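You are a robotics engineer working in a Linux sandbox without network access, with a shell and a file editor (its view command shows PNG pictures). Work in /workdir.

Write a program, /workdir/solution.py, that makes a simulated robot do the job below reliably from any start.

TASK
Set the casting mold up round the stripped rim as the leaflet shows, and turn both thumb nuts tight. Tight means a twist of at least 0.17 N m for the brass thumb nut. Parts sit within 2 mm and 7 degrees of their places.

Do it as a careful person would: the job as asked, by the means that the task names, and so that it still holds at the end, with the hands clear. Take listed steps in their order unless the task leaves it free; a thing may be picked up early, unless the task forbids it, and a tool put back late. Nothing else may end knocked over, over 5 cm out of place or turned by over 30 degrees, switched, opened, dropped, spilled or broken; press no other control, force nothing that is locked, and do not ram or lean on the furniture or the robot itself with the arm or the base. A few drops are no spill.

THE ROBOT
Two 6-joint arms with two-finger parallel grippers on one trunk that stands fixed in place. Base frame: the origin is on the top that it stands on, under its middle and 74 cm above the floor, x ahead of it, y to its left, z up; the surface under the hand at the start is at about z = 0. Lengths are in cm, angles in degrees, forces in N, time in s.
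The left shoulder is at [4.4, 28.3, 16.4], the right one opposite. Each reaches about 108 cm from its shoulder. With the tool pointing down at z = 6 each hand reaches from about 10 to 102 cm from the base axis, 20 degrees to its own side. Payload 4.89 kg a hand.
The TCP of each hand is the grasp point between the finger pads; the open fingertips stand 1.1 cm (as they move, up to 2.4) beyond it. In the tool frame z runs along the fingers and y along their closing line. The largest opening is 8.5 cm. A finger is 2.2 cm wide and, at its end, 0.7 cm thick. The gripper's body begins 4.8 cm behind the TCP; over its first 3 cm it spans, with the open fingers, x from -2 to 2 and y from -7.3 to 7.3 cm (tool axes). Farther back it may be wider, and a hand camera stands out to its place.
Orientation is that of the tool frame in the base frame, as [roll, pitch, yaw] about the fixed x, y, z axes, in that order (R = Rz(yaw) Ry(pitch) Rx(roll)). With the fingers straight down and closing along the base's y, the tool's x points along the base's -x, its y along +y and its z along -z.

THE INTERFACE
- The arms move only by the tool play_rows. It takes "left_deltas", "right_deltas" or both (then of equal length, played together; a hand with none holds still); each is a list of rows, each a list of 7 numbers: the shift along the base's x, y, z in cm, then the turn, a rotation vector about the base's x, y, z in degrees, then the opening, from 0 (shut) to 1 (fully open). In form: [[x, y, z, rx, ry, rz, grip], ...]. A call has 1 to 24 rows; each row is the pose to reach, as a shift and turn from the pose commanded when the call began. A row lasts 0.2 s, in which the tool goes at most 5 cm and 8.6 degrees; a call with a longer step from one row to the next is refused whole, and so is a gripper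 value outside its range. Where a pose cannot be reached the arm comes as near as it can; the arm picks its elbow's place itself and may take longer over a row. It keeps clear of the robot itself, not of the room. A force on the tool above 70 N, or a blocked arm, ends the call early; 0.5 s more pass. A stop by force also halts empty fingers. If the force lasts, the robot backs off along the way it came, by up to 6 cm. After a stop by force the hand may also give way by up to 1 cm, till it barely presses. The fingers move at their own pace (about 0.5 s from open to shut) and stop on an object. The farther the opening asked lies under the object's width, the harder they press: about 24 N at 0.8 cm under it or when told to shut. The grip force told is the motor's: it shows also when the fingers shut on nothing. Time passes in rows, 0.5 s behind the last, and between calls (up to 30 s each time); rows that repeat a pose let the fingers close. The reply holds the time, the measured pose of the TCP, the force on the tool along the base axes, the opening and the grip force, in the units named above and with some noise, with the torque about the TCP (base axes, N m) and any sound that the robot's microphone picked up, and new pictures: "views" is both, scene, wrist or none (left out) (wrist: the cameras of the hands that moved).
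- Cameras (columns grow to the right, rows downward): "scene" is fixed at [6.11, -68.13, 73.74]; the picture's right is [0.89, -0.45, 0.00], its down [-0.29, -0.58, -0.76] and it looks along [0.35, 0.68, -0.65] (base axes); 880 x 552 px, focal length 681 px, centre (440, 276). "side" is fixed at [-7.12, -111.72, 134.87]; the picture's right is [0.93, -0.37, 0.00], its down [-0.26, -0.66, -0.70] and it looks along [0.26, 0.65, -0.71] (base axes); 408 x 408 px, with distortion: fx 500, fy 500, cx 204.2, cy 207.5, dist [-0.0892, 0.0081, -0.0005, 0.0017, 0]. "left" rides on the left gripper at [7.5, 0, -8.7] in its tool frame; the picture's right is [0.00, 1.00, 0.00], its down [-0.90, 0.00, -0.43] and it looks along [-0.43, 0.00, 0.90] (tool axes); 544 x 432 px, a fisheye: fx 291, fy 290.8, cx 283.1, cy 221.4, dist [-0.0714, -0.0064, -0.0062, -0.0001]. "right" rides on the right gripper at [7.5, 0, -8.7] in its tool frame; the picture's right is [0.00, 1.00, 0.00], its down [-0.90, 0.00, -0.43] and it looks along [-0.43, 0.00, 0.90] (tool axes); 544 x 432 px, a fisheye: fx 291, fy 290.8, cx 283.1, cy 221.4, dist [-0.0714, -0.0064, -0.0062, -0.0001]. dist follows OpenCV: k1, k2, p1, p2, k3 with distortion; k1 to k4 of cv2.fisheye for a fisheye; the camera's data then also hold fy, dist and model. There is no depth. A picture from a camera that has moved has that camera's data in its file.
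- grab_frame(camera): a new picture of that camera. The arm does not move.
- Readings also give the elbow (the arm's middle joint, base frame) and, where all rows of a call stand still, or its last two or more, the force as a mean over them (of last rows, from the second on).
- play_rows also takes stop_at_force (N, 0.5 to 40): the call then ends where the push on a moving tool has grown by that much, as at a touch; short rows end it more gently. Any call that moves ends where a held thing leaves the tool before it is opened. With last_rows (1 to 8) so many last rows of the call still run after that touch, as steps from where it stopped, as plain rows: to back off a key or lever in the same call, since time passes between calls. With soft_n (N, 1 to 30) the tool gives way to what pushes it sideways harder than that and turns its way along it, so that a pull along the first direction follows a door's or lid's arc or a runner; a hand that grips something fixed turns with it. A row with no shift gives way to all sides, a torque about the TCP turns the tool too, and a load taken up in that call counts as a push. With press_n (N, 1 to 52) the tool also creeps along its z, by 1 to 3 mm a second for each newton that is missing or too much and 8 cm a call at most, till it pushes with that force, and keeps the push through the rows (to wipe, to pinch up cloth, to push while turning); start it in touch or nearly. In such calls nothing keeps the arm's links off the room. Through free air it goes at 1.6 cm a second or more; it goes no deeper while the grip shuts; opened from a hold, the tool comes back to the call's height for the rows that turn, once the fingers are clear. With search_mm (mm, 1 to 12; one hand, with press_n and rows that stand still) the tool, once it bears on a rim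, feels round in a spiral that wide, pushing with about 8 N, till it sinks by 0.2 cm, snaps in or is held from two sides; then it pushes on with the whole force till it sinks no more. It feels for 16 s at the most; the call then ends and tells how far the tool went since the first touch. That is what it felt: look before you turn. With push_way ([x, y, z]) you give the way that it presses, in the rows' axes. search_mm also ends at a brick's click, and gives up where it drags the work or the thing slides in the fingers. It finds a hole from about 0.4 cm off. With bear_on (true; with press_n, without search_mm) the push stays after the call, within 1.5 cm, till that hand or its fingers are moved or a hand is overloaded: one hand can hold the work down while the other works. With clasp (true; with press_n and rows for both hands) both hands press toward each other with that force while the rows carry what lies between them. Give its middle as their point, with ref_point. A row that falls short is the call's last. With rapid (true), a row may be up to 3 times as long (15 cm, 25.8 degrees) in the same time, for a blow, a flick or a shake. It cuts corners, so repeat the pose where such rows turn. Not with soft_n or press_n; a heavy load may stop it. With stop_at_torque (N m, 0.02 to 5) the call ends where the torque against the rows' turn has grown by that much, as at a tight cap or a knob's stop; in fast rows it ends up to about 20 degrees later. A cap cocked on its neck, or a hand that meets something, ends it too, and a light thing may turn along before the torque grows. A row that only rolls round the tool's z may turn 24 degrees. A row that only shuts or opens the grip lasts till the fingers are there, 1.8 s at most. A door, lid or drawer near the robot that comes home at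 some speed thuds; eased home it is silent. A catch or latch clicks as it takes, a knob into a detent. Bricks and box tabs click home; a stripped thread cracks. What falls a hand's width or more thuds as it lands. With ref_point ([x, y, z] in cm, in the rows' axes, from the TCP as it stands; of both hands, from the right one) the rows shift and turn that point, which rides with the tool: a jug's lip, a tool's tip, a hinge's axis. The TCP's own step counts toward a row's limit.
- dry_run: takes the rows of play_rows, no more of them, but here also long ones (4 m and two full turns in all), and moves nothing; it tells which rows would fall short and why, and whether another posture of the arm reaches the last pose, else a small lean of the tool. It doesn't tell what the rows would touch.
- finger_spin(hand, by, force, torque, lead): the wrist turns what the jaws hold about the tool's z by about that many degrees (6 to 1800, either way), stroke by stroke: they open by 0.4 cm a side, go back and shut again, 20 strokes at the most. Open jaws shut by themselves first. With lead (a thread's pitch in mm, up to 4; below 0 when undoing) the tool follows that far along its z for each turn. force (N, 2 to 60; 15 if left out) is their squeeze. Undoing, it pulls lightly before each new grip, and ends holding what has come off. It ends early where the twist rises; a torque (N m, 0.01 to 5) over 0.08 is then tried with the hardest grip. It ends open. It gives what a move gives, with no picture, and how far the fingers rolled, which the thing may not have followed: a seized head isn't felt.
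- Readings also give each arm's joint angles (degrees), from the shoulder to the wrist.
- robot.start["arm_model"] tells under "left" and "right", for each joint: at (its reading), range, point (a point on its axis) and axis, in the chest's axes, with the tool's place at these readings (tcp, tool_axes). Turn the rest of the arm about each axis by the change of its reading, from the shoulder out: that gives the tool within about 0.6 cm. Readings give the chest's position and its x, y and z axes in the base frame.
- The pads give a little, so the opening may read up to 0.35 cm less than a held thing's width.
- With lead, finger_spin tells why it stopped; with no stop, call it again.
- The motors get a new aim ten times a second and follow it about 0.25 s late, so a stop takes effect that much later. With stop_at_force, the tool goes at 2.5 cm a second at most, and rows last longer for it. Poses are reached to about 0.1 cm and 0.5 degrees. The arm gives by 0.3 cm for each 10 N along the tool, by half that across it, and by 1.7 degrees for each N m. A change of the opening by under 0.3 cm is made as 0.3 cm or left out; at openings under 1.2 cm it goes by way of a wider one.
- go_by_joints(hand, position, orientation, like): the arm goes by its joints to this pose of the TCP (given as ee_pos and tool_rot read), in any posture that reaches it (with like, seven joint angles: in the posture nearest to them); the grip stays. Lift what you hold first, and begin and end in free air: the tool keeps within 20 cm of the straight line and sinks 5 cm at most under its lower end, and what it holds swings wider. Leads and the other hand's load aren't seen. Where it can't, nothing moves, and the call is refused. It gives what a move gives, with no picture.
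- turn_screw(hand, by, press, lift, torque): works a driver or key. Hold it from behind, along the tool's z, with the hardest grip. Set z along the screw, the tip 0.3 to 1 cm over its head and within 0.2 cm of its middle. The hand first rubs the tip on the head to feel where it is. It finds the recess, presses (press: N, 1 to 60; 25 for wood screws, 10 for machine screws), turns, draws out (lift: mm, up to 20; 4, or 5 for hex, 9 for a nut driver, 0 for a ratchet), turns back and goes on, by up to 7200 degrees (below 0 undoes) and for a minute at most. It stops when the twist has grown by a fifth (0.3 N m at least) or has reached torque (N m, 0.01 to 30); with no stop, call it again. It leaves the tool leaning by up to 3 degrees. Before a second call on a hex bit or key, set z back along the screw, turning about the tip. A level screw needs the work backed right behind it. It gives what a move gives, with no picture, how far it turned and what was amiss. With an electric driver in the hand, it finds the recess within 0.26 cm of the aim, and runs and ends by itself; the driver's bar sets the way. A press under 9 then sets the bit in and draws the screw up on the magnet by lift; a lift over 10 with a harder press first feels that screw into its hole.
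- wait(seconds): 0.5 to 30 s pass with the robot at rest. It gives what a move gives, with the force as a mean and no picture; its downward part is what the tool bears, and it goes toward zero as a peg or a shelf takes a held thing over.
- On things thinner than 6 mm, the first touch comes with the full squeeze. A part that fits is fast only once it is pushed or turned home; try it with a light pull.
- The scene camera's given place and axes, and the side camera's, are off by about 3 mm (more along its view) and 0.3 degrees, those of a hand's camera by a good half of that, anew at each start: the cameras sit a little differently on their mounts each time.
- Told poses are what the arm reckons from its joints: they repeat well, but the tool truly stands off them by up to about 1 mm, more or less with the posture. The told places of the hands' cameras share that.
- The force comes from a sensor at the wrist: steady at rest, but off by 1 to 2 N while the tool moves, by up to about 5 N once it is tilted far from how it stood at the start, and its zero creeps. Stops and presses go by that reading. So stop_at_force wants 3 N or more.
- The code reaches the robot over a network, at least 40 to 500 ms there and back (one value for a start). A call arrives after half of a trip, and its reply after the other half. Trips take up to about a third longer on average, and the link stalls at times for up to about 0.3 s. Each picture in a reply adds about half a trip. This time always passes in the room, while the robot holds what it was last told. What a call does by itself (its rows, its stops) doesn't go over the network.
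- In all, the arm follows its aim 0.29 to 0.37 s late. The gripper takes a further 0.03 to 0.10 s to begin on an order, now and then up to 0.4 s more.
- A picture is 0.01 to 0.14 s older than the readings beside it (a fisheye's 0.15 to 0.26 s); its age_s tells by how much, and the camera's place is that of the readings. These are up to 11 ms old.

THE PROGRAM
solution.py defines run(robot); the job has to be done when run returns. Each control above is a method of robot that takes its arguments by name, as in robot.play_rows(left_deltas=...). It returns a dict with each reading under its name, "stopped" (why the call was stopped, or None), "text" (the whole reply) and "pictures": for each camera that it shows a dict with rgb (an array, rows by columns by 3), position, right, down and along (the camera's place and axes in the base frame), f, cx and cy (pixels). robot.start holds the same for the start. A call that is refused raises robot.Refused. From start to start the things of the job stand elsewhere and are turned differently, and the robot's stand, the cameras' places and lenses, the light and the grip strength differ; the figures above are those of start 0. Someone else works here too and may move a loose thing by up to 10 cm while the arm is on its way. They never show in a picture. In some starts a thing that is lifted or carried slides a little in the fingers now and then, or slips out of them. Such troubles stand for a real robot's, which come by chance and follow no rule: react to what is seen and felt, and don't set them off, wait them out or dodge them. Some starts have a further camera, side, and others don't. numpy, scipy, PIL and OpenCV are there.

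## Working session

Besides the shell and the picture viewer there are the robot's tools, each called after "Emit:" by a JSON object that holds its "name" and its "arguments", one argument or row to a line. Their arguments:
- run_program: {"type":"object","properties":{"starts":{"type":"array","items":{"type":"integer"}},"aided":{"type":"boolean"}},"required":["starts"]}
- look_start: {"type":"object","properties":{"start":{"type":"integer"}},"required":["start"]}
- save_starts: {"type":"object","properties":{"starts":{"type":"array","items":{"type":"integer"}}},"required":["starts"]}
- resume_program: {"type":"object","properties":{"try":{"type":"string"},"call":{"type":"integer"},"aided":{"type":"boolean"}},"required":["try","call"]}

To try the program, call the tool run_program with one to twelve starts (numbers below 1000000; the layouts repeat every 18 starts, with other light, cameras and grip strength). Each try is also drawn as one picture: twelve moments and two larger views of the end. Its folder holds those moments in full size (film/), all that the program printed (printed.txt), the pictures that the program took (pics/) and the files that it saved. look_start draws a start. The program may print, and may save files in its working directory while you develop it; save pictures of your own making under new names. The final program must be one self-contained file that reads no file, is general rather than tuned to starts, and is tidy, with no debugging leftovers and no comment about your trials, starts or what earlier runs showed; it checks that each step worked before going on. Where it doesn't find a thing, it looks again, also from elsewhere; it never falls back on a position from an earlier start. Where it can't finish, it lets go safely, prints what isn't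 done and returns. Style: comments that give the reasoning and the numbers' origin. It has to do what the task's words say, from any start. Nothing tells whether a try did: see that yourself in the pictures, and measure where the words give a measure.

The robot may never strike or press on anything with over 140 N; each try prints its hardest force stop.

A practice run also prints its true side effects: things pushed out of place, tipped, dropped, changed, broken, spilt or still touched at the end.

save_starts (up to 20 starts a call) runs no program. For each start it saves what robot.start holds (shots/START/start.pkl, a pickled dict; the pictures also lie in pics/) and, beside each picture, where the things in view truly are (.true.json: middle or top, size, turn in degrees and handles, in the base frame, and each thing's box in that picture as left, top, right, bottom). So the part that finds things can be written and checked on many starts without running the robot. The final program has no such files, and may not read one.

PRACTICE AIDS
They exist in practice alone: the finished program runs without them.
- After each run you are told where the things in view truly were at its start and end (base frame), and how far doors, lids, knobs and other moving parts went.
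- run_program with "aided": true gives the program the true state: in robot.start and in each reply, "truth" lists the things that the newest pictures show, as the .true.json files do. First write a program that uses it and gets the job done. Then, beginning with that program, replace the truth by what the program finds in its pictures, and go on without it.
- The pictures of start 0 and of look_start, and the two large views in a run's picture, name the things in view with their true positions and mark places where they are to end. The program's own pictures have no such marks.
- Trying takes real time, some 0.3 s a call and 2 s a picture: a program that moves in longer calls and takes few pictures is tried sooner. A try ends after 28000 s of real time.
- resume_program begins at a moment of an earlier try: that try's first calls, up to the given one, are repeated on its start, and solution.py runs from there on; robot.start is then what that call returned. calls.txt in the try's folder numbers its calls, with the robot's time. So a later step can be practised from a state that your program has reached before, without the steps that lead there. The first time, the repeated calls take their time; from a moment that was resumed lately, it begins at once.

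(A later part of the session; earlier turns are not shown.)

```bash
cd /workdir; cat src/c_vision.py src/d_finding.py
```

```text
# ---------------------------------------------------------------------------
# Measuring: a shape's edges are laid over the pictures and moved till they fit
# ---------------------------------------------------------------------------

class View:
    """One picture of a hand's fisheye camera."""

    def __init__(self, picture, mount, own_hand):
        self.image = np.asarray(picture["rgb"], np.float32)
        axes = np.array([picture["right"], picture["down"], picture["along"]]).T
        self.told = Pose(picture["position"], Rotation.from_matrix(axes).as_matrix())
        self.pose = self.told @ mount
        self.focal = np.array([picture["f"], picture.get("fy", picture["f"])])
        self.centre = np.array([picture["cx"], picture["cy"]])
        self.bend = np.r_[np.array(picture["dist"])[::-1], 1.0]
        self.own_hand = own_hand

    def project(self, points):
        p = (points - self.pose.t) @ self.pose.R
        off = np.sqrt(p[..., 0] ** 2 + p[..., 1] ** 2) + 1e-9
        theta = np.minimum(np.arctan2(off, p[..., 2]), 1.3)
        return self.centre + self.focal * p[..., :2] * (theta * np.polyval(self.bend, theta ** 2) / off)[..., None]

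    def within(self, pixels, border=4):
        """Inside the picture and its round field, which is 282 px in radius."""
        size = np.array(self.image.shape[1::-1])
        return (((pixels > border) & (pixels < size - 1 - border)).all(-1)
                & (np.linalg.norm(pixels - self.centre, axis=-1) < 276 - border))

    def sees(self, points, bodies=()):
        seen = self.within(self.project(points))
        sight = points - self.pose.t
        for body in (self.own_hand, *bodies):
            seen[seen] = body.entry(self.pose.t, unit(sight[seen])) > np.linalg.norm(sight[seen], axis=1)
        return seen

    def rays(self, pixels):
        slope = (pixels - self.centre) / self.focal
        angles = np.linspace(0, 1.3, 50)
        theta = np.interp(np.linalg.norm(slope, axis=-1), angles * np.polyval(self.bend, angles ** 2), angles)
        return np.c_[unit(slope) * np.sin(theta)[:, None], np.cos(theta)] @ self.pose.R.T

    def sample(self, pixels):
        pixels = pixels.astype(np.float32)
        return cv2.remap(self.image, pixels[..., 0], pixels[..., 1], cv2.INTER_LINEAR,
                         borderMode=cv2.BORDER_REPLICATE)

    def edges(self, body, others=()):
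        """The body's edge points in sight: where they are, their pixels and the normals there."""
        points, tangents = body.shape.edges(body.pose.inv()(self.pose.t))
        points, tangents = body.pose(points), tangents @ body.pose.R.T
        seen = self.sees(points, (body, *others))
        points, tangents = points[seen], tangents[seen]
        pixels = self.project(points)
        along = self.project(points + 0.01 * tangents) - pixels
        # An edge that points at the camera has no length in the picture.
        full = 0.01 * self.focal[0] / np.linalg.norm(points - self.pose.t, axis=1)
        keep = np.linalg.norm(along, axis=1) > 0.2 * full
        return points[keep], pixels[keep], unit(along[keep])[:, ::-1] * (-1, 1)

    def nearest_edge(self, pixels, normals, reach):
        """Along each normal, the offset (px) and the steepness of the likeliest change in colour."""
        steps = np.arange(-reach - 1.5, reach + 1.51, 0.25)
        line = pixels[:, None] + steps[:, None] * normals[:, None]
        aside = 0.7 * normals[:, None, ::-1] * (-1, 1)
        profile = (self.sample(line - aside) + self.sample(line) + self.sample(line + aside)) / 3
        slope = 4 * np.linalg.norm(ndimage.gaussian_filter1d(profile, 2.5, axis=1, order=1), axis=2)
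        mid = slope[:, 6:-6]
        peaks = (mid >= slope[:, 5:-7]) & (mid >= slope[:, 7:-5])
        merit = np.sqrt(mid) * peaks * np.exp(-0.5 * (steps[6:-6] / (0.9 * reach)) ** 2)
        best, rows = merit.argmax(1) + 6, np.arange(len(pixels))
        a, b, c = (slope[rows, best + k] for k in (-1, 0, 1))
        offset = steps[best] + 0.25 * np.clip(0.5 * (a - c) / np.minimum(a - 2 * b + c, -1e-6), -1, 1)
        return offset, b * peaks.any(1)


def crowded(pixels, normals):
    """Edges with a parallel one under 2.5 px away: blur runs the two together."""
    gap = pixels[:, None] - pixels
    across = np.abs((gap * normals[:, None]).sum(2))
    close = ((gap ** 2).sum(2) < 20) & (np.abs(normals @ normals.T) > 0.95)
    return (close & (across > 0.8) & (across < 2.5)).any(1)


# How far each of a pose's six numbers (shift, then turn) is expected to be off before a fit.
FIXED = np.full(6, 1e-4)
ARM = np.full(6, 0.03)      # a camera's place, from one posture of the arm to the next
MOUNT = np.full(6, 0.2)     # a camera on its mount, as the robot's description gives it

# How far (px) each round of a fit looks for edges: from a guess good to 0.15 cm, to 0.4 cm and to 0.8 cm.
FINE, COARSE, WIDE = (3, 2, 1.5), (6, 4, 3, 2, 1.5, 1.5), (12, 10, 8, 6, 4, 3, 2, 1.5, 1.5)


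class Support(typing.NamedTuple):
    """Of a body's edge points in sight, so many lie within 0.8 px of an edge in the pictures."""
    good: int
    seen: int

    @property
    def share(self):
        """0.6 to 0.95 for a thing in its true place, under 0.45 by chance."""
        return self.good / (self.seen + 5)

    @property
    def margin(self):
        """To compare poses that differ in a few edges only: a hidden edge counts neither for nor against."""
        return self.good - 0.4 * self.seen


def support(views, body, others=()):
    good = seen = 0
    for view in views:
        _, pixels, normals = view.edges(body, others)
        if len(pixels):
            offset, steepness = view.nearest_edge(pixels, normals, 1.5)
            good, seen = good + ((np.abs(offset) < 0.8) & (steepness > 2.5)).sum(), seen + len(pixels)
    return Support(good, seen)


def fit(views, bodies, slack, others=(), reaches=COARSE, axes=np.eye(3), view_slack=FIXED, mount_slack=FIXED):
    """Move the bodies, each as far as its slack along these axes allows, till edges and pictures agree.

    The views may give a little too. Returns what all of them gave alike: the error of the camera's mount.
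    """
    body_starts, view_starts = [Body(b.shape, b.pose) for b in bodies], [v.pose for v in views]
    spread = np.concatenate([*slack, *[view_slack] * len(views), mount_slack])
    steps = np.zeros((len(bodies) + len(views) + 1, 6))
    for reach in reaches:
        rows, misses, weights = [np.zeros((0, steps.size))], [[]], [[]]
        for (k, view), (j, body) in itertools.product(enumerate(views), enumerate(bodies)):
            points, pixels, normals = view.edges(body, [b for b in (*bodies, *others) if b is not body])
            if len(points) < 3:
                continue
            offset, steepness = view.nearest_edge(pixels, normals, reach)
            pull = ((view.project(points[:, None] + 0.01 * np.eye(3)) - pixels[:, None]) * normals[:, None]).sum(2) * 100
            row = np.zeros((len(points), len(steps), 6))
            row[:, j] = np.c_[pull @ axes, np.radians(np.cross(points - body.middle, pull)) @ axes]
            row[:, -1] = row[:, len(bodies) + k] = -np.c_[
                pull @ view.pose.R, np.radians(np.cross(points - view.pose.t, pull)) @ view.pose.R]
            rows.append(row.reshape(len(points), -1))
            misses.append(offset)
            # Grain makes slopes of up to about 2 levels a pixel.
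            weights.append(np.clip((steepness - 2) / 6, 0, 1) * np.where(crowded(pixels, normals), 0.2, 1))
        rows, misses, weights = np.vstack(rows), np.concatenate(misses), np.concatenate(weights)
        change = np.zeros(steps.size)
        for _ in range(6):
            # Neighbouring points err together, so each counts as good to 0.7 px only; far ones fade out.
            w = weights / (1 + ((misses - rows @ change) / (0.35 * reach)) ** 2) ** 2 / 0.7 ** 2
            change = np.linalg.solve(rows.T @ (rows * w[:, None]) + np.diag(spread ** -2.0),
                                     rows.T @ (w * misses) - steps.ravel() / spread ** 2)
        steps += change.reshape(steps.shape)
        for body, start, step in zip(bodies, body_starts, steps):
            body.pose = start.pose.turned(turn(axes @ step[3:]), start.middle).shifted(axes @ step[:3])
        for view, start, step in zip(views, view_starts, steps[len(bodies):] + steps[-1]):
            view.pose = start @ Pose(step[:3], turn(step[3:]))
    return Pose(steps[-1, :3], turn(steps[-1, 3:]))


# ---------------------------------------------------------------------------
# Finding: several pictures are merged into a view from above, and searched
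# for each thing's colour within its outline
# ---------------------------------------------------------------------------

def colours(rgb):
    """Brightness, blue over red, and green over both. As logarithms, the last two hardly mind shade."""
    r, g, b = np.moveaxis(np.log(rgb + 8), -1, 0)
    return np.stack([(r + g + b) / 3, b - r, g - (r + b) / 2], -1)


# The lowest and the highest colour of each thing, from deep shade to glare.
YELLOW = (3.6, -2.6, 0.17), (5.6, -0.4, 1.2)
WHITE = (4.7, -0.15, -0.04), (5.6, 0.15, 0.05)
BLUE = (3.0, 0.3, -0.06), (5.4, 1.4, 0.12)
COLOURS = {
    BASE: WHITE, LEAFLET: WHITE, DOME: YELLOW, NUT: YELLOW,
    **dict.fromkeys(WALLS, ((4.2, -0.2, -0.04), (5.6, 0.16, 0.05))),
    PLATE: ((3.2, -0.4, 0.22), (5.5, 0.2, 0.8)),
    CONE: ((3.0, -2.4, -1.0), (5.5, -0.25, -0.13)),
    RIM: ((4.0, -0.6, 0.02), (5.6, -0.05, 0.16)),
    FRAME: ((3.0, -0.15, -0.04), (4.7, 0.2, 0.05)),
    STAND: ((3.4, -0.9, -0.02), (5.1, -0.25, 0.12)),
}
COLOUR_NOISE = np.array([0.2, 0.08, 0.04])


def likeness(colour, limits):
    beyond = np.maximum(np.maximum(limits[0] - colour, colour - limits[1]), 0) / COLOUR_NOISE
    return np.exp(-0.5 * (beyond ** 2).sum(-1)).astype(np.float32)


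def colour_share(views, part, others):
    """How much of what is seen of a part has its colour."""
    points, found = part.pose(part.shape.skin[0]), [np.zeros(2)]
    for view in views:
        seen = view.sees(points, (part, *others))
        found.append(likeness(colours(view.sample(view.project(points[None]))[0]), COLOURS[part.shape])[seen])
    return np.concatenate(found).mean()


class TopView:
    """An area at one height, as the median of the pictures: what is higher or lower, and glare, fade out."""

    def __init__(self, views, area, height, cell):
        self.cell, self.height = cell, height
        self.grid = np.stack(np.meshgrid(np.arange(*area[:2], cell), np.arange(*area[2:], cell), [height]), -1)[:, :, 0]
        sparse = self.grid[::4, ::4]
        layers = []
        for view in views:
            seen = ndimage.binary_erosion(view.sees(sparse.reshape(-1, 3)).reshape(sparse.shape[:2]), border_value=1)
            seen = np.kron(seen, np.ones((4, 4), bool))[:len(self.grid), :self.grid.shape[1]]
            layers.append(np.where(seen[..., None], colours(view.sample(view.project(self.grid))), np.inf))
        layers = np.sort(layers, 0)
        count = np.isfinite(layers).sum(0, keepdims=True)
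        median = sum(np.take_along_axis(layers, k, 0)[0] for k in ((count - 1) // 2, count // 2)) / 2
        self.seen = count[0, ..., 0] > 0
        self.colour = median[tuple(ndimage.distance_transform_edt(~self.seen, return_indices=True)[1])]
        # Edges as vectors of the doubled angle, so that it doesn't matter which side is the lighter.
        scaled = self.colour / COLOUR_NOISE
        gy, gx = (ndimage.gaussian_filter(scaled, (1.2, 1.2, 0), order=o) for o in ((1, 0, 0), (0, 1, 0)))
        power = (gx ** 2 + gy ** 2).sum(-1) + 0.25 ** 2
        self.edges = [(e.sum(-1) / power * self.seen).astype(np.float32) for e in (gx ** 2 - gy ** 2, 2 * gx * gy)]

    def merit(self, shape, yaw, colour):
        """At every place, how well the shape's outline, turned by yaw, lies on edges and holds its colour."""
        outlines = [turn(yaw * Z)[:2, :2] @ outline.T / self.cell for outline in shape.face]
        half = int(np.abs(outlines[0]).max()) + 2
        inside, *edges = np.zeros((3, 2 * half + 1, 2 * half + 1), np.float32)
        cv2.fillPoly(inside, [(16 * (o.T + half)).astype(np.int32) for o in outlines], 1.0, shift=4)
        for outline in outlines:
            for a, b in zip(outline.T, np.roll(outline.T, 1, 0)):
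                columns, rows = np.rint(np.linspace(a, b, int(np.linalg.norm(b - a)) + 2) + half).astype(int).T
                across = 2 * np.radians(heading(b - a) + 90)
                edges[0][rows, columns], edges[1][rows, columns] = np.cos(across), np.sin(across)
        total = lambda image, kernel: cv2.filter2D(image, -1, kernel, borderType=cv2.BORDER_CONSTANT)
        return (np.maximum(sum(map(total, self.edges, edges)) / np.hypot(*edges).sum(), 0)
                * total(colour, inside / inside.sum()))

    def matches(self, shape, yaws):
        """The likeliest poses of a shape, the best first."""
        colour = likeness(self.colour, COLOURS[shape]) * self.seen
        merits = np.array([self.merit(shape, yaw, colour) for yaw in yaws])
        merit = merits.max(0)
        peaks = (merit == ndimage.maximum_filter(merit, int(min(shape.size[:2]) / self.cell) | 1)) & (merit > 0.05)
        return [level(*self.grid[i, j, :2], self.height - shape.face_height, yaws[merits[:, i, j].argmax()])
                for i, j in sorted(zip(*peaks.nonzero()), key=lambda at: -merit[at])]

    def board(self):
        """The blue board that the kit lies on, as far as it is in view."""
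        blue = ndimage.binary_opening(likeness(self.colour, BLUE) * self.seen > 0.5, iterations=3)
        labels = ndimage.label(blue)[0]
        points = self.grid[labels == np.bincount(labels.ravel(), blue.ravel()).argmax()][:, :2]
        return block(cv2.boxPoints(cv2.minAreaRect(points.astype(np.float32))), -1, BOARD_THICK, 0.5)


class Silhouettes:
    """Finds a part however it lies: it must cover its colour in all pictures at once.

    Each pixel votes for (1) or against (-1). It abstains where a known thing
    hides the point in question, or could have that colour itself.
    """

    def __init__(self, views, shape, things):
        self.shape, self.layers = shape, []
        for view in views:
            height, width = view.image.shape[:2]
            pixels = np.mgrid[:height:2, :width:2][::-1].reshape(2, -1).T + 0.5
            full = lambda values: np.kron(values.reshape(height // 2, -1), np.ones((2, 2), values.dtype))
            rays, alike = view.rays(pixels), likeness(colours(view.image), COLOURS[shape])
            # Stretches of the colour that are wider than the part can look are table or mat.
            across = int(min(1.3 * np.median(shape.size) * view.focal[0] / (view.pose.t[2] - 4), 200)) | 1
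            explained = cv2.morphologyEx(alike, cv2.MORPH_OPEN, np.ones((across, across), np.uint8)) > 0.3
            ranges = np.where(view.within(pixels), np.abs(view.pose.t[2] / rays[:, 2]), 0)
            for thing in (view.own_hand, *things):
                entry = thing.entry(view.pose.t, rays)
                shown = full(entry < ranges)
                ranges = np.minimum(ranges, entry)
                if shown.any() and (thing.shape is LEAFLET or alike[shown].mean() > 0.25):
                    explained |= shown
            votes = np.minimum(2 * alike - 1, ~ndimage.maximum_filter(explained, 7))
            self.layers.append((view, votes, ndimage.minimum_filter(full(ranges), 3)))

    @staticmethod
    def votes(layers, points):
        """Each view's votes on points, and the lines of sight from these to it."""
        for view, votes, ranges in layers:
            pixels = np.clip(np.rint(view.project(points)), 0, np.array(votes.shape[::-1]) - 1).astype(int)
            at, sight = (pixels[..., 1], pixels[..., 0]), view.pose.t - points
            distance = np.sqrt(np.einsum("...i,...i", sight, sight))
            yield votes[at] * (distance < ranges[at] + 0.4), sight, distance

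    def tally(self, layers, middles, turns):
        """For poses given by middle and rotation, the votes within the outline, each by its size in the picture."""
        points, facing = self.shape.skin
        points = middles[:, None] + (points - self.shape.middle) @ turns.swapaxes(1, 2)
        facing = facing @ turns.swapaxes(1, 2)
        return sum((vote * np.maximum(np.einsum("...i,...i", facing, sight), 0) / distance ** 3).sum(1)
                   for vote, sight, distance in self.votes(layers, points))

    def blobs(self, area):
        """Clusters of points in the area that the pictures vote for, the weightiest first."""
        step = 0.4 if self.shape in ROUND else 0.5
        grid = np.moveaxis(np.mgrid[area[0]:area[1]:step, area[2]:area[3]:step, 0.4:9:step], 0, -1)
        votes = np.array([vote for vote, _, _ in self.votes(self.layers, grid)], np.float32)
        weight = votes.sum(0) / ((votes != 0).sum(0) + 1)
        labels, count = ndimage.label(weight > 0.4, np.ones((3, 3, 3)))
        order = np.argsort(-ndimage.sum(weight - 0.3, labels, np.arange(count) + 1))
        return [grid[labels == label + 1] for label in order[:4]]

    def poses(self, blob):
        """Throw the part onto a blob in many ways, and let the best of them climb. Returns those that end apart."""
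        shape, rng = self.shape, np.random.default_rng(0)
        shown = np.argsort([-vote.sum() for vote, _, _ in self.votes(self.layers, blob)])
        layers = [self.layers[k] for k in shown[:4]]
        rests = Rotation.from_matrix([swing(up, Z) for up in KINDS[shape].ups])
        spins = Rotation.from_euler("z", rng.uniform(0, 7, (1200, 1))) * rests[rng.integers(len(rests), size=1200)]
        turns = np.vstack([spins.as_matrix(), Rotation.random(1200, random_state=0).as_matrix()])
        spots = rng.choice(shape.skin[0], len(turns)) - shape.middle
        middles = rng.choice(blob, len(turns)) - np.einsum("nij,nj->ni", turns, spots)
        best = np.argsort(-self.tally(layers, middles, turns))[:16]
        middles, turns = middles[best], turns[best]
        # A step turns the part's far ends about as far as it shifts them.
        levers = np.sqrt(shape.size @ shape.size - shape.size ** 2) / 2
        for size in np.geomspace(0.3 * levers.max(), 0.06, 24):
            steps = rng.normal(0, size, (24, len(best), 6)) * (rng.random((24, len(best), 6)) < 0.5)
            steps[0] = 0
            middles = middles + steps[..., :3]
            turns = turns @ Rotation.from_rotvec(steps[..., 3:].reshape(-1, 3) / levers).as_matrix().reshape(24, -1, 3, 3)
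            totals = self.tally(layers, middles.reshape(-1, 3), turns.reshape(-1, 3, 3)).reshape(24, -1)
            fittest = totals.argmax(0), np.arange(len(best))
            middles, turns, totals = middles[fittest], turns[fittest], totals[fittest]
        found = []
        for k in np.argsort(-totals):
            part = Body(shape, Pose(middles[k] - turns[k] @ shape.middle, turns[k]))
            if totals[k] > 0.7 * totals.max() and all(unlike(part, other) > 0.3 for other in found):
                found.append(part)
        return found[:5]


def unlike(a, b):
    """How far one part sticks out of another."""
    points = b.pose.inv()(a.points())
    return np.min([solid.distance(points) for solid in b.shape.solids], 0).max()
```

```bash
cd /workdir; cat src/e_bench.py src/f_hands.py src/g_holds.py
```

```text
# ---------------------------------------------------------------------------
# What is known of the table, and how it is learned from pictures
# ---------------------------------------------------------------------------

TABLE = 7, 57, -48, 44      # the part of the table that is searched: x from, to, y from, to
FOUND, SURE = 0.5, 0.7      # shares of a thing's edges that must show to take it as found, and to look no further

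# The slack of a thing that stands flat where it was measured, or only about there;
# of a part that is more or less down in its seat; and of one that may lean on something.
NEAR = np.array([0.2, 0.2, 0.05, 0.12, 0.12, 1.0])
FLAT = np.array([0.8, 0.8, 0.05, 0.1, 0.1, 10])
SEATED = np.array([0.1, 0.1, 0.2, 2, 2, 1])
FREE = np.array([0.6, 0.6, 0.6, 8, 8, 8])


class Trouble(Exception):
    """A step didn't go as it should; it may be tried again."""


class Fit(typing.NamedTuple):
    merit: float
    share: float
    slack: np.ndarray
    part: Body


def levelled(pose):
    return Pose(pose.t, turn(heading(pose.R[:, 0]) * Z))


def around(point, reach):
    return point[0] - reach, point[0] + reach, point[1] - reach, point[1] + reach


class Bench:
    def __init__(self):
        self.board = self.leaflet = self.base = self.stand = None
        self.sides = []         # the room beyond the board's ends, where other things lie
        self.loose = []         # parts that aren't known to be in place
        self.placed = {}        # for each step that is done, its part's pose in the base's axes
        self.refuted = []       # (shape, point) where a close look showed no such part
        self.stale = True       # the whole table has to be looked over

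    def built(self):
        return {step: Body(STEPS[step][0], self.base.pose @ pose) for step, pose in self.placed.items()}

    def things(self, but=None):
        things = [self.board, self.leaflet, self.base, self.stand, *self.loose, *self.built().values()]
        return [thing for thing in things if thing and thing is not but]

    def floors(self, point):
        """The heights of what lies under a point, or within 0.4 cm of that."""
        rays = unit(at_height(np.vstack([(0, 0), polygon(0, 0, 0.4, 6)]), -100))
        ranges = np.min([thing.entry(point + 100 * Z, rays) for thing in self.things()], 0)
        return {round(max(point[2] + 100 - distance, 0), 1) for distance in ranges}

    def seat(self, step, height=0.0):
        """A step's part in its place. The pins go with the plate, which has a little play in the base."""
        shape, pose = STEPS[step]
        if shape in ON_PINS:
            pose = self.placed.get(0, STEPS[0][1]) @ pose.shifted(-SLAB_TOP * Z)
        return Body(shape, self.base.pose @ pose.shifted(height * Z))

    def over_seat(self, step, part):
        """How high the part stands over its seat; infinite if it is beside that, or askew.
        One that has missed its pin or slots is at least 0.6 cm off, one way or another."""
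        seat = self.seat(step)
        off = part.middle - seat.middle
        askew = part.pose.tilt if part.shape in ROUND else min(
            np.linalg.norm(turn_vector(twin.pose.R @ seat.pose.R.T))
            for twin in ([part] if part.shape is PLATE else twins(part)))
        return abs(off[2]) if np.hypot(*off[:2]) < 0.25 and askew < 5 else np.inf

    def accept(self, step, part):
        self.loose.remove(part)
        seat = STEPS[step][1]
        measured = levelled(self.base.pose.inv() @ part.pose).at_height(seat.t[2])
        self.placed[step] = measured if part.shape is PLATE else seat

    # --- The base, the stand, the board and the leaflet -------------------------

    def find_fixtures(self, views):
        low = TopView(views, TABLE, BOARD_THICK, 0.2)
        self.board = low.board()
        # Things beyond the board's ends aren't measured; they are given 15 cm of height.
        ends = self.board.points()[:, 1]
        self.sides = [block(rectangle(10, 80, end, end + way * 40), 0, 15, 5.0)
                      for end, way in ((ends.max() + 2, 1), (ends.min() - 1, -1))]
        # The leaflet stands behind the work and faces the robot.
        self.leaflet = next((Body(LEAFLET, pose) for pose in low.matches(LEAFLET, range(-30, 31, 2))), None)
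        top = TopView(views, TABLE, BOARD_THICK + SLAB_TOP, 0.2)
        base = self.find_fixture(views, BASE, top)
        if not base:
            raise Trouble("the mold's base is not in sight")
        self.base, self.stand = base, self.find_fixture(views, STAND, top)

    def find_fixture(self, views, shape, top):
        for pose in top.matches(shape, range(-180, 0, 4))[:3]:
            # The base is alike at both ends; these turns put the cone's end to the right, as the leaflet shows it.
            body = Body(shape, pose.at_height(BOARD_THICK))
            within = [Body(STEPS[step][0], body.pose @ seat) for step, seat in self.placed.items() if shape is BASE]
            fit(views, [body], [FLAT], within, view_slack=2 * ARM)
            if support(views, body, within).share > FOUND:
                return body

    def measure(self, views, others, view_slack=FIXED):
        """Measure the base afresh, since it stands loose, and the plate in it while its pins are needed."""
        base, built = Body(BASE, levelled(self.base.pose)), self.built()
        plate = [built.pop(0)] if 0 in built and len(built) < 4 else []
        others = [*built.values(), *others]
        fit(views, [base, *plate], [NEAR, *(NEAR * (0.5, 0.5, 1, 1, 1, 0.7) for _ in plate)], others,
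            view_slack=view_slack)
        share = support(views, base, [*plate, *others]).share
        log("  base", views[0].number, show(base.pose), "%.2f" % share)  # DEBUG
        # A part that has fallen onto it may hide much of it.
        if share < 0.4:
            self.stale = True
            raise Trouble("the base is not where it was")
        self.base = base
        if plate:
            self.placed[0] = levelled(base.pose.inv() @ plate[0].pose).at_height(SLAB_TOP)

    # --- The parts -------------------------------------------------------------------

    def rests(self, part, turns):
        """The part, turned in each of these ways, on each floor under it."""
        floors = self.floors(part.middle)
        return [resting(part.shape, R, part.middle, floor) for R in turns for floor in floors]

    def fitted(self, guess, slack, views):
        """Fit a guess; one that may lean is also tried resting flat. Gives the fits that could be true."""
        shape, others = guess.shape, [thing for thing in self.things() if thing is not self.leaflet]
        part = Body(shape, guess.pose)
        fit(views, [part], [slack], others)
        # Only the pins tell the plate's ends and sides apart, and only lip and hub the rim's.
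        if shape in (PLATE, RIM):
            part = max(flipped(part, 180 * np.array([0 * Z, X, Y, Z][:4 if shape is PLATE else 2])),
                       key=lambda part: support(views, part, others).margin + 3 * part.pose.R[2, 2])
        share, colour = support(views, part, others).share, colour_share(views, part, others)
        # It has to rest on something, and be sunk in nothing but the pins and studs that go into it.
        sunk = min(other.distance(part.points(), 0) for other in others) < -0.45
        afloat = clearance([part], others, 0.5) > 0.45
        refuted = any(shape is other and apart(point, part.middle) < 1.5 for other, point in self.refuted)
        # Parts mostly rest flat, and mostly upright; that decides between fits that are about as good.
        merit = share + 0.5 * colour + 0.1 * (slack is not FREE) + 0.03 * (part.pose.tilt < 5)
        log_guess(part, merit, share, colour, sunk + 2 * afloat, slack is not FREE)  # DEBUG
        # White takes on the tint of what is near it, so clear edges may make up for the colour.
        if share > max(FOUND, SURE - 0.6 * colour) and not (sunk or afloat or refuted):
            yield Fit(merit, share, slack, part)
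        if slack is FREE:
            rank, twin, off = nearest_rest(part)
            R = swing(twin.pose.R @ KINDS[shape].ups[rank], Z) @ part.pose.R
            for flat in self.rests(part, [R]) if off < 25 else ():
                yield from self.fitted(flat, FLAT, views)

    def guesses(self, shape, views, area):
        """Groups of guesses with their slack: first upright where the view from above shows the part's
        outline, then in any way where the pictures show its colour."""
        things = self.things()
        if shape not in WALLS:
            top = TopView(views, area, max(shape.size[2], 1.6), 0.2)
            parts = [Body(shape, pose) for pose in top.matches(shape, [0] if shape in ROUND else range(0, 180, 4))]
            alike = [thing for thing in things if thing is self.leaflet or COLOURS.get(thing.shape) is COLOURS[shape]]
            parts = [part for part in parts if all(thing.distance(part.middle[None], 1) > 0.3 for thing in alike)]
            for part in parts[:3]:
                yield self.rests(part, [part.pose.R]), FREE
        silhouettes = Silhouettes(views, shape, things)
        turns = [turn(yaw * Z) @ swing(up, Z) for up in KINDS[shape].ups for yaw in range(0, 360, 30 if up[0] else 360)]
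        for blob in silhouettes.blobs(area):
            parts = silhouettes.poses(blob)
            if parts and shape in ROUND:
                # A small part's outline tells little of how it is turned.
                yield self.rests(parts[0], turns), FLAT
            yield parts, FREE

    def find(self, shape, views, area, hints=(), enough=SURE):
        """Measure a part that is none of the known things: by the hints, else anywhere in the area."""
        fits = []
        for parts, slack in itertools.chain(hints, self.guesses(shape, views, area)):
            fits += [fitted for part in parts for fitted in self.fitted(part, slack, views)]
            if any(fitted.share > enough and fitted.slack is not FREE for fitted in fits):
                break
        log_fits(shape, views, fits)  # DEBUG
        if fits:
            _, _, slack, part = max(fits, key=lambda fitted: fitted.merit)
            fit(views, [part], [slack], self.things(self.leaflet), FINE, view_slack=ARM)
            return part

    def missing(self, shape):
        """How many parts of this shape are neither placed nor known to lie somewhere."""
        return sum(other is shape for other, _ in STEPS) - sum(thing.shape is shape for thing in self.things())

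    def find_parts(self, views):
        """Find, to about 0.3 cm, all parts that aren't placed.
        A small part fits into a big one of its colour, so the big ones go first."""
        self.loose = []
        for y in STAND_SLOTS if self.stand else ():
            walls = [Body(shape, self.stand.pose @ level(0, y, STAND_FLOOR)) for shape in WALLS if self.missing(shape)]
            for wall in walls:
                fit(views, [wall], [NEAR], [self.stand], FINE)
            shares = [support(views, wall, [self.stand]).share for wall in walls]
            if max(shares, default=0) > FOUND + 0.1:
                self.loose.append(walls[np.argmax(shares)])
        for shape in (PLATE, FRAME, *WALLS, *ROUND):
            while self.missing(shape) and (part := self.find(shape, views, TABLE, enough=FOUND + 0.05)):
                self.loose.append(part)
        self.stale = False

    def review(self, views):
        """A placed part that is plainly gone from its seat, and seen elsewhere, counts as loose again."""
        for step, part in self.built().items():
            pose = self.placed.pop(step)
            gone = support(views, part, self.things()).margin < -15 and colour_share(views, part, self.things()) < 0.3
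            moved = gone and self.find(part.shape, views, around(part.middle, 12))
            if moved and self.over_seat(step, moved) > 0.5:
                self.loose.append(moved)
            else:
                self.placed[step] = pose


# ---------------------------------------------------------------------------
# The hands
# ---------------------------------------------------------------------------

DOWN = np.diag([-1.0, 1.0, -1.0])             # fingers down, camera toward the robot
CAMERA_AT, CAMERA_TILT = np.array([7.5, 0.0, -8.8]), 25.4
NEAREST = 26.0          # nearer to its own first joint, a hand that points down meets its arm
PARKED = 115            # swung so far outward, an arm leaves the whole table to the other
HIGH = 34.0             # the fingers then pass over the leaflet (27 high) and all else on the table


def pointing(yaw, lean=0.0):
    """Fingers down, turned by yaw; a lean above 0 swings the camera's side up."""
    return turn(yaw * Z) @ turn(lean * Y) @ DOWN


def yaw_and_lean(R):
    """Split an orientation into a turn about the vertical and the rotation vector of its lean."""
    lean = swing(-Z, R[:, 2])
    return heading(-(lean.T @ R)[:, 0]), turn_vector(lean)


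class Hand:
    def __init__(self, robot, name, readings):
        self.robot, self.name, self.readings = robot, name, readings
        self.side = 1 if name == "left" else -1
        model = robot.start["arm_model"][name]
        self.pivot = np.array(model["point"][0][:2]) + robot.start["chest position"][:2]
        self.offset = abs((np.array(model["tcp"]) - model["point"][0]) @ model["axis"][1])
        self.mount = None           # the camera's error on its mount, once it is measured
        self.aim = self.pose        # the commanded pose, which rows count from
        self.opening = self.width   # the commanded opening

    def read(self, name):
        return np.array(self.readings[f"{self.name}_{name}"], float)

    @property
    def pose(self):
        return Pose(self.read("ee_pos"), Rotation.from_euler("xyz", self.read("tool_rot"), degrees=True).as_matrix())

    @property
    def width(self):
        return float(self.read("width"))

    def call(self, control, **arguments):
        try:
            reply = getattr(self.robot, control)(**arguments)
        except self.robot.Refused as refusal:
            raise Trouble(f"{control} was refused: {refusal}") from refusal
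        if control != "dry_run":
            self.readings.update(reply)
        log_call(self, control, arguments, reply)  # DEBUG
        return reply

    def bearing(self, point):
        """The heading of the arm when its wrist is over that point."""
        reach = point[:2] - self.pivot
        return heading(reach) + self.side * np.degrees(np.arcsin(min(self.offset / np.linalg.norm(reach), 1)))

    def roll(self, pose):
        """About how far the wrist is rolled at that pose; it ends at 175 degrees either way."""
        return wrap(yaw_and_lean(pose.R)[0] - self.bearing(pose(WRIST_AT)))

    def wrist(self, pose):
        centre = pose(WRIST_AT)
        outward = turn((self.bearing(centre) + self.side * 90) * Z) @ X
        back = self.side * unit(np.cross(outward, pose.R[:, 2]))
        return Body(WRIST, Pose(centre, np.c_[back, outward, np.cross(back, outward)]))

    def distance(self, point):
        return np.linalg.norm(point[:2] - self.pivot)

    def reachable(self, pose):
        """That pose, pushed out of the ring round the arm's foot that the hand can't enter."""
        out = np.append(unit(pose.t[:2] - self.pivot), 0)
        return pose.shifted(out * max(NEAREST - self.distance(pose.t), 0))

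    def way(self, start, goal, step):
        """Poses after start on the way to goal, rolling the way round that the wrist can."""
        yaws = [self.roll(p) + self.bearing(p(WRIST_AT)) for p in (start, goal)]
        leans = [yaw_and_lean(p.R)[1] for p in (start, goal)]
        turning = abs(yaws[1] - yaws[0]) + np.linalg.norm(leans[1] - leans[0])
        length = np.linalg.norm(goal.t - start.t)
        count = int(max(length / step, turning / 8.0)) + 1
        poses = [Pose(start.t + s * (goal.t - start.t),
                      turn(leans[0] + s * (leans[1] - leans[0])) @ pointing(yaws[0] + s * (yaws[1] - yaws[0])))
                 for s in np.arange(1, count) / count]
        return [*(map(self.reachable, poses) if length > 10 else poses), goal]

    def rows(self, poses):
        grip = float(np.clip(self.opening / FULL_OPEN, 0, 1))
        rows = [[*(pose.t - self.aim.t).tolist(), *turn_vector(pose.R @ self.aim.R.T).tolist(), grip] for pose in poses]
        return {f"{self.name}_deltas": rows}

    def reaches(self, *goals):
        if any(abs(self.roll(goal)) > 165 for goal in goals):
            return False
        poses = self.way(self.aim, goals[0], 20)
        return "fall short" not in self.call("dry_run", **self.rows([*poses[:-1][5::6], *goals]))["text"]

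    def play(self, poses, picture=False, **options):
        """Follow poses; 22 rows a call keep its turn under 180 degrees. Tells why it ended early, if it did."""
        for first in range(0, len(poses), 22):
            part = poses[first:first + 22]
            last = picture and first + 22 >= len(poses)
            reply = self.call("play_rows", **self.rows(part), **options, **({"views": "wrist"} if last else {}))
            trouble = reply["stopped"] or ("can't reach" if "out of reach" in reply["text"] else None)
            # A call that ends early leaves the hand commanded to where it is.
            self.aim = self.pose if trouble or "press_n" in options else part[-1]
            if trouble:
                return trouble

    def move(self, *goals, settle=0, picture=False):
        """Move through free air. The arm follows 0.3 s late, so it waits a row at each corner."""
        poses = []
        for start, goal in zip((self.aim, *goals), goals):
            if np.abs(goal.t - start.t).max() > 0.01 or np.abs(goal.R - start.R).max() > 0.001:
                poses += poses[-1:] + self.way(start, goal, 4.2)
        trouble = self.play((poses or [self.aim]) + [goals[-1]] * settle, picture)
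        if trouble:
            raise Trouble(f"the {self.name} hand: {trouble}")

    def look(self, *goals):
        """Move and take a picture; it is up to 0.26 s old, so the hand first stands for three rows."""
        self.move(*goals, settle=3, picture=True)
        view = View(self.readings["pictures"][self.name], self.mount or Pose(), gripper(self.pose, self.width, False))
        log_view(self, view)  # DEBUG
        return view

    def feel(self, *legs, force=4):
        """Move along legs of (goal, cm a row) till something is touched; True if it was."""
        poses = []
        for start, (goal, step) in zip((self.aim, *(goal for goal, _ in legs)), legs):
            poses += self.way(start, goal, step)
        return bool(self.play(poses + poses[-1:], stop_at_force=force))

    def search(self):
        """Feel round for the hole that the held part just missed, and push the part in; True if it was caught.
        A harder push would tip a flat part out of the fingers."""
        return "it sank" in (self.play([self.aim] * 3, press_n=4, search_mm=3) or "")

    def set_opening(self, opening):
        self.opening = opening
        self.play([self.aim] * 2)

    def swing_to(self, goal):
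        """Swing the arm round its foot, high up, to that angle outward from straight ahead."""
        now = self.side * heading(self.aim.t[:2] - self.pivot)
        angles = self.side * np.linspace(max(now, 0), goal, int(abs(goal - max(now, 0)) / 35) + 2)
        stops = [Pose((*(self.pivot + 46 * turn(a * Z)[:2, 0]), HIGH), pointing(a)) for a in angles]
        if abs(goal - now) > 5:
            self.move(self.aim.at_height(HIGH), *stops)


# ---------------------------------------------------------------------------
# Ways to hold a part
# ---------------------------------------------------------------------------

# How far the hand may lean. With the camera on the lower side, that comes near the table sooner.
LEAN, LEAN_ON_CAMERA = 56, 46


class Hold(typing.NamedTuple):
    drawback: float
    tool: Pose
    width: float
    part: Body          # the part, or a twin of it
    up: np.ndarray      # what of it is to point up when it is put down; None if it goes into the mold


def opening_for(width, spare=1.0):
    # On their way to an opening under 1.2 the fingers first go wider.
    return float(np.clip(width + spare, 1.3, FULL_OPEN))


def may_lean(R, up):
    return angle(R[:, 2], -up) < LEAN and angle(R[:, 0], up) < 90 + LEAN_ON_CAMERA


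def building_holds(part):
    """The holds with which a part goes into the mold."""
    kind = KINDS[part.shape]
    part = min(twins(part), key=lambda twin: round(twin.pose.tilt))
    # A small part on the table beside the board is taken higher up, where the fingers clear the board.
    tips = [(kind.tip + higher, higher / 2) for higher in (0, 0.45)[:1 + (part.shape in ROUND)]]
    reach = fingertip(kind.width - 0.15)
    holds = [Hold(drawback, part.pose @ Pose(Z * (tip + reach), pointing(yaw)), kind.width, part, None)
             for tip, drawback in tips for yaw in kind.yaws]
    return [hold for hold in holds if may_lean(hold.tool.R, Z)]


def turning_holds(part, up):
    """The holds with which a part can be taken as it lies, and put down with its direction up pointing up.

    For a quarter turn the hand leans one way to take it and the other way to put it down.
    """
    holds = []
    for twin, (centre, half, axis) in itertools.product(twins(part), KINDS[part.shape].handles):
        later, closing = twin.pose.R @ up, twin.pose.R[:, axis]
        if abs(closing @ later) > 0.1:
            continue
        spans = [np.linspace(-h, h, min(int(h / 0.04), 18) + 1) if k != axis else [0] for k, h in enumerate(half)]
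        patch = twin.pose(centre + np.array(list(itertools.product(*spans))))
        for lean in (-55, -45, *range(-40, 41, 10), 45, 55):
            fingers = turn(lean * closing) @ unit(np.cross(closing, np.cross(closing, later)))
            ways = [np.c_[np.cross(y, fingers), y, fingers] for y in (closing, -closing)]
            ways = [R for R in ways if may_lean(R, Z) and may_lean(R, later)]
            for drawback, tip in pad_places(twin, patch, half[axis], ways[0], later) if ways else ():
                drawback += (abs(lean) + angle(fingers, -Z)) / 300
                width = 2 * half[axis]
                holds += [Hold(drawback, Pose(tip - fingers * fingertip(width - 0.15), R), width, twin, up) for R in ways]
    return sorted(holds, key=lambda hold: hold.drawback)


def pad_places(part, patch, half_width, R, later):
    """Good places for the middle of the fingertips on a patch of the part, each with its drawback.

    The pads should cover much of the patch, near the part's middle. Their corners have to stay 0.12 over
    what it lies on. Where they reach under what will be its underside, it falls that much when let go.
    """
    flat = (patch - patch[0]) @ R
    low, high = flat.min(0), flat.max(0)
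    x, z = (grid.ravel() for grid in np.meshgrid(np.linspace(low[0] - 0.9, high[0] + 0.9, 37),
                                                 np.arange(low[2], min(high[2] + 1.2, low[2] + 3.4), 0.06)))
    tips = patch[0] + x[:, None] * R[:, 0] + z[:, None] * R[:, 2]
    over = lambda up: tips @ up - np.abs(up @ R[:, :2]) @ (1.1, half_width + 1.0) - (part.points() @ up).min() - 0.12
    covered = (np.abs(flat[:, 0] - x[:, None]) < 1.05) & (flat[:, 2] < z[:, None] - 0.03)
    weights = covered / (covered.sum(1, keepdims=True) + 1e-9)
    # The length of an even spread of points is the root of 12 times their variance.
    length = np.sqrt(12 * np.abs(weights @ flat ** 2 - (weights @ flat) ** 2).sum(1))
    fall = np.maximum(-over(later), 0)
    drawbacks = (1.5 * fall - np.minimum(length, 1.2) + 0.08 * np.linalg.norm(weights @ patch - part.middle, axis=1)
                 + 0.1 * np.maximum(0.3 - over(Z), 0))
    best = {}
    for k in sorted(np.flatnonzero((over(Z) > 0) & (length > 0.3) & (fall < 0.45)), key=lambda k: drawbacks[k]):
        best.setdefault((round(x[k] / 1.5), round(z[k] / 0.5)), (drawbacks[k], tips[k]))
    return list(best.values())


def ways_on(part):
    """Lists of holds, from those that take the part straight to the mold to those that only move it elsewhere."""
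    yield building_holds(part)
    for up in KINDS[part.shape].ups:
        yield turning_holds(part, up)
```

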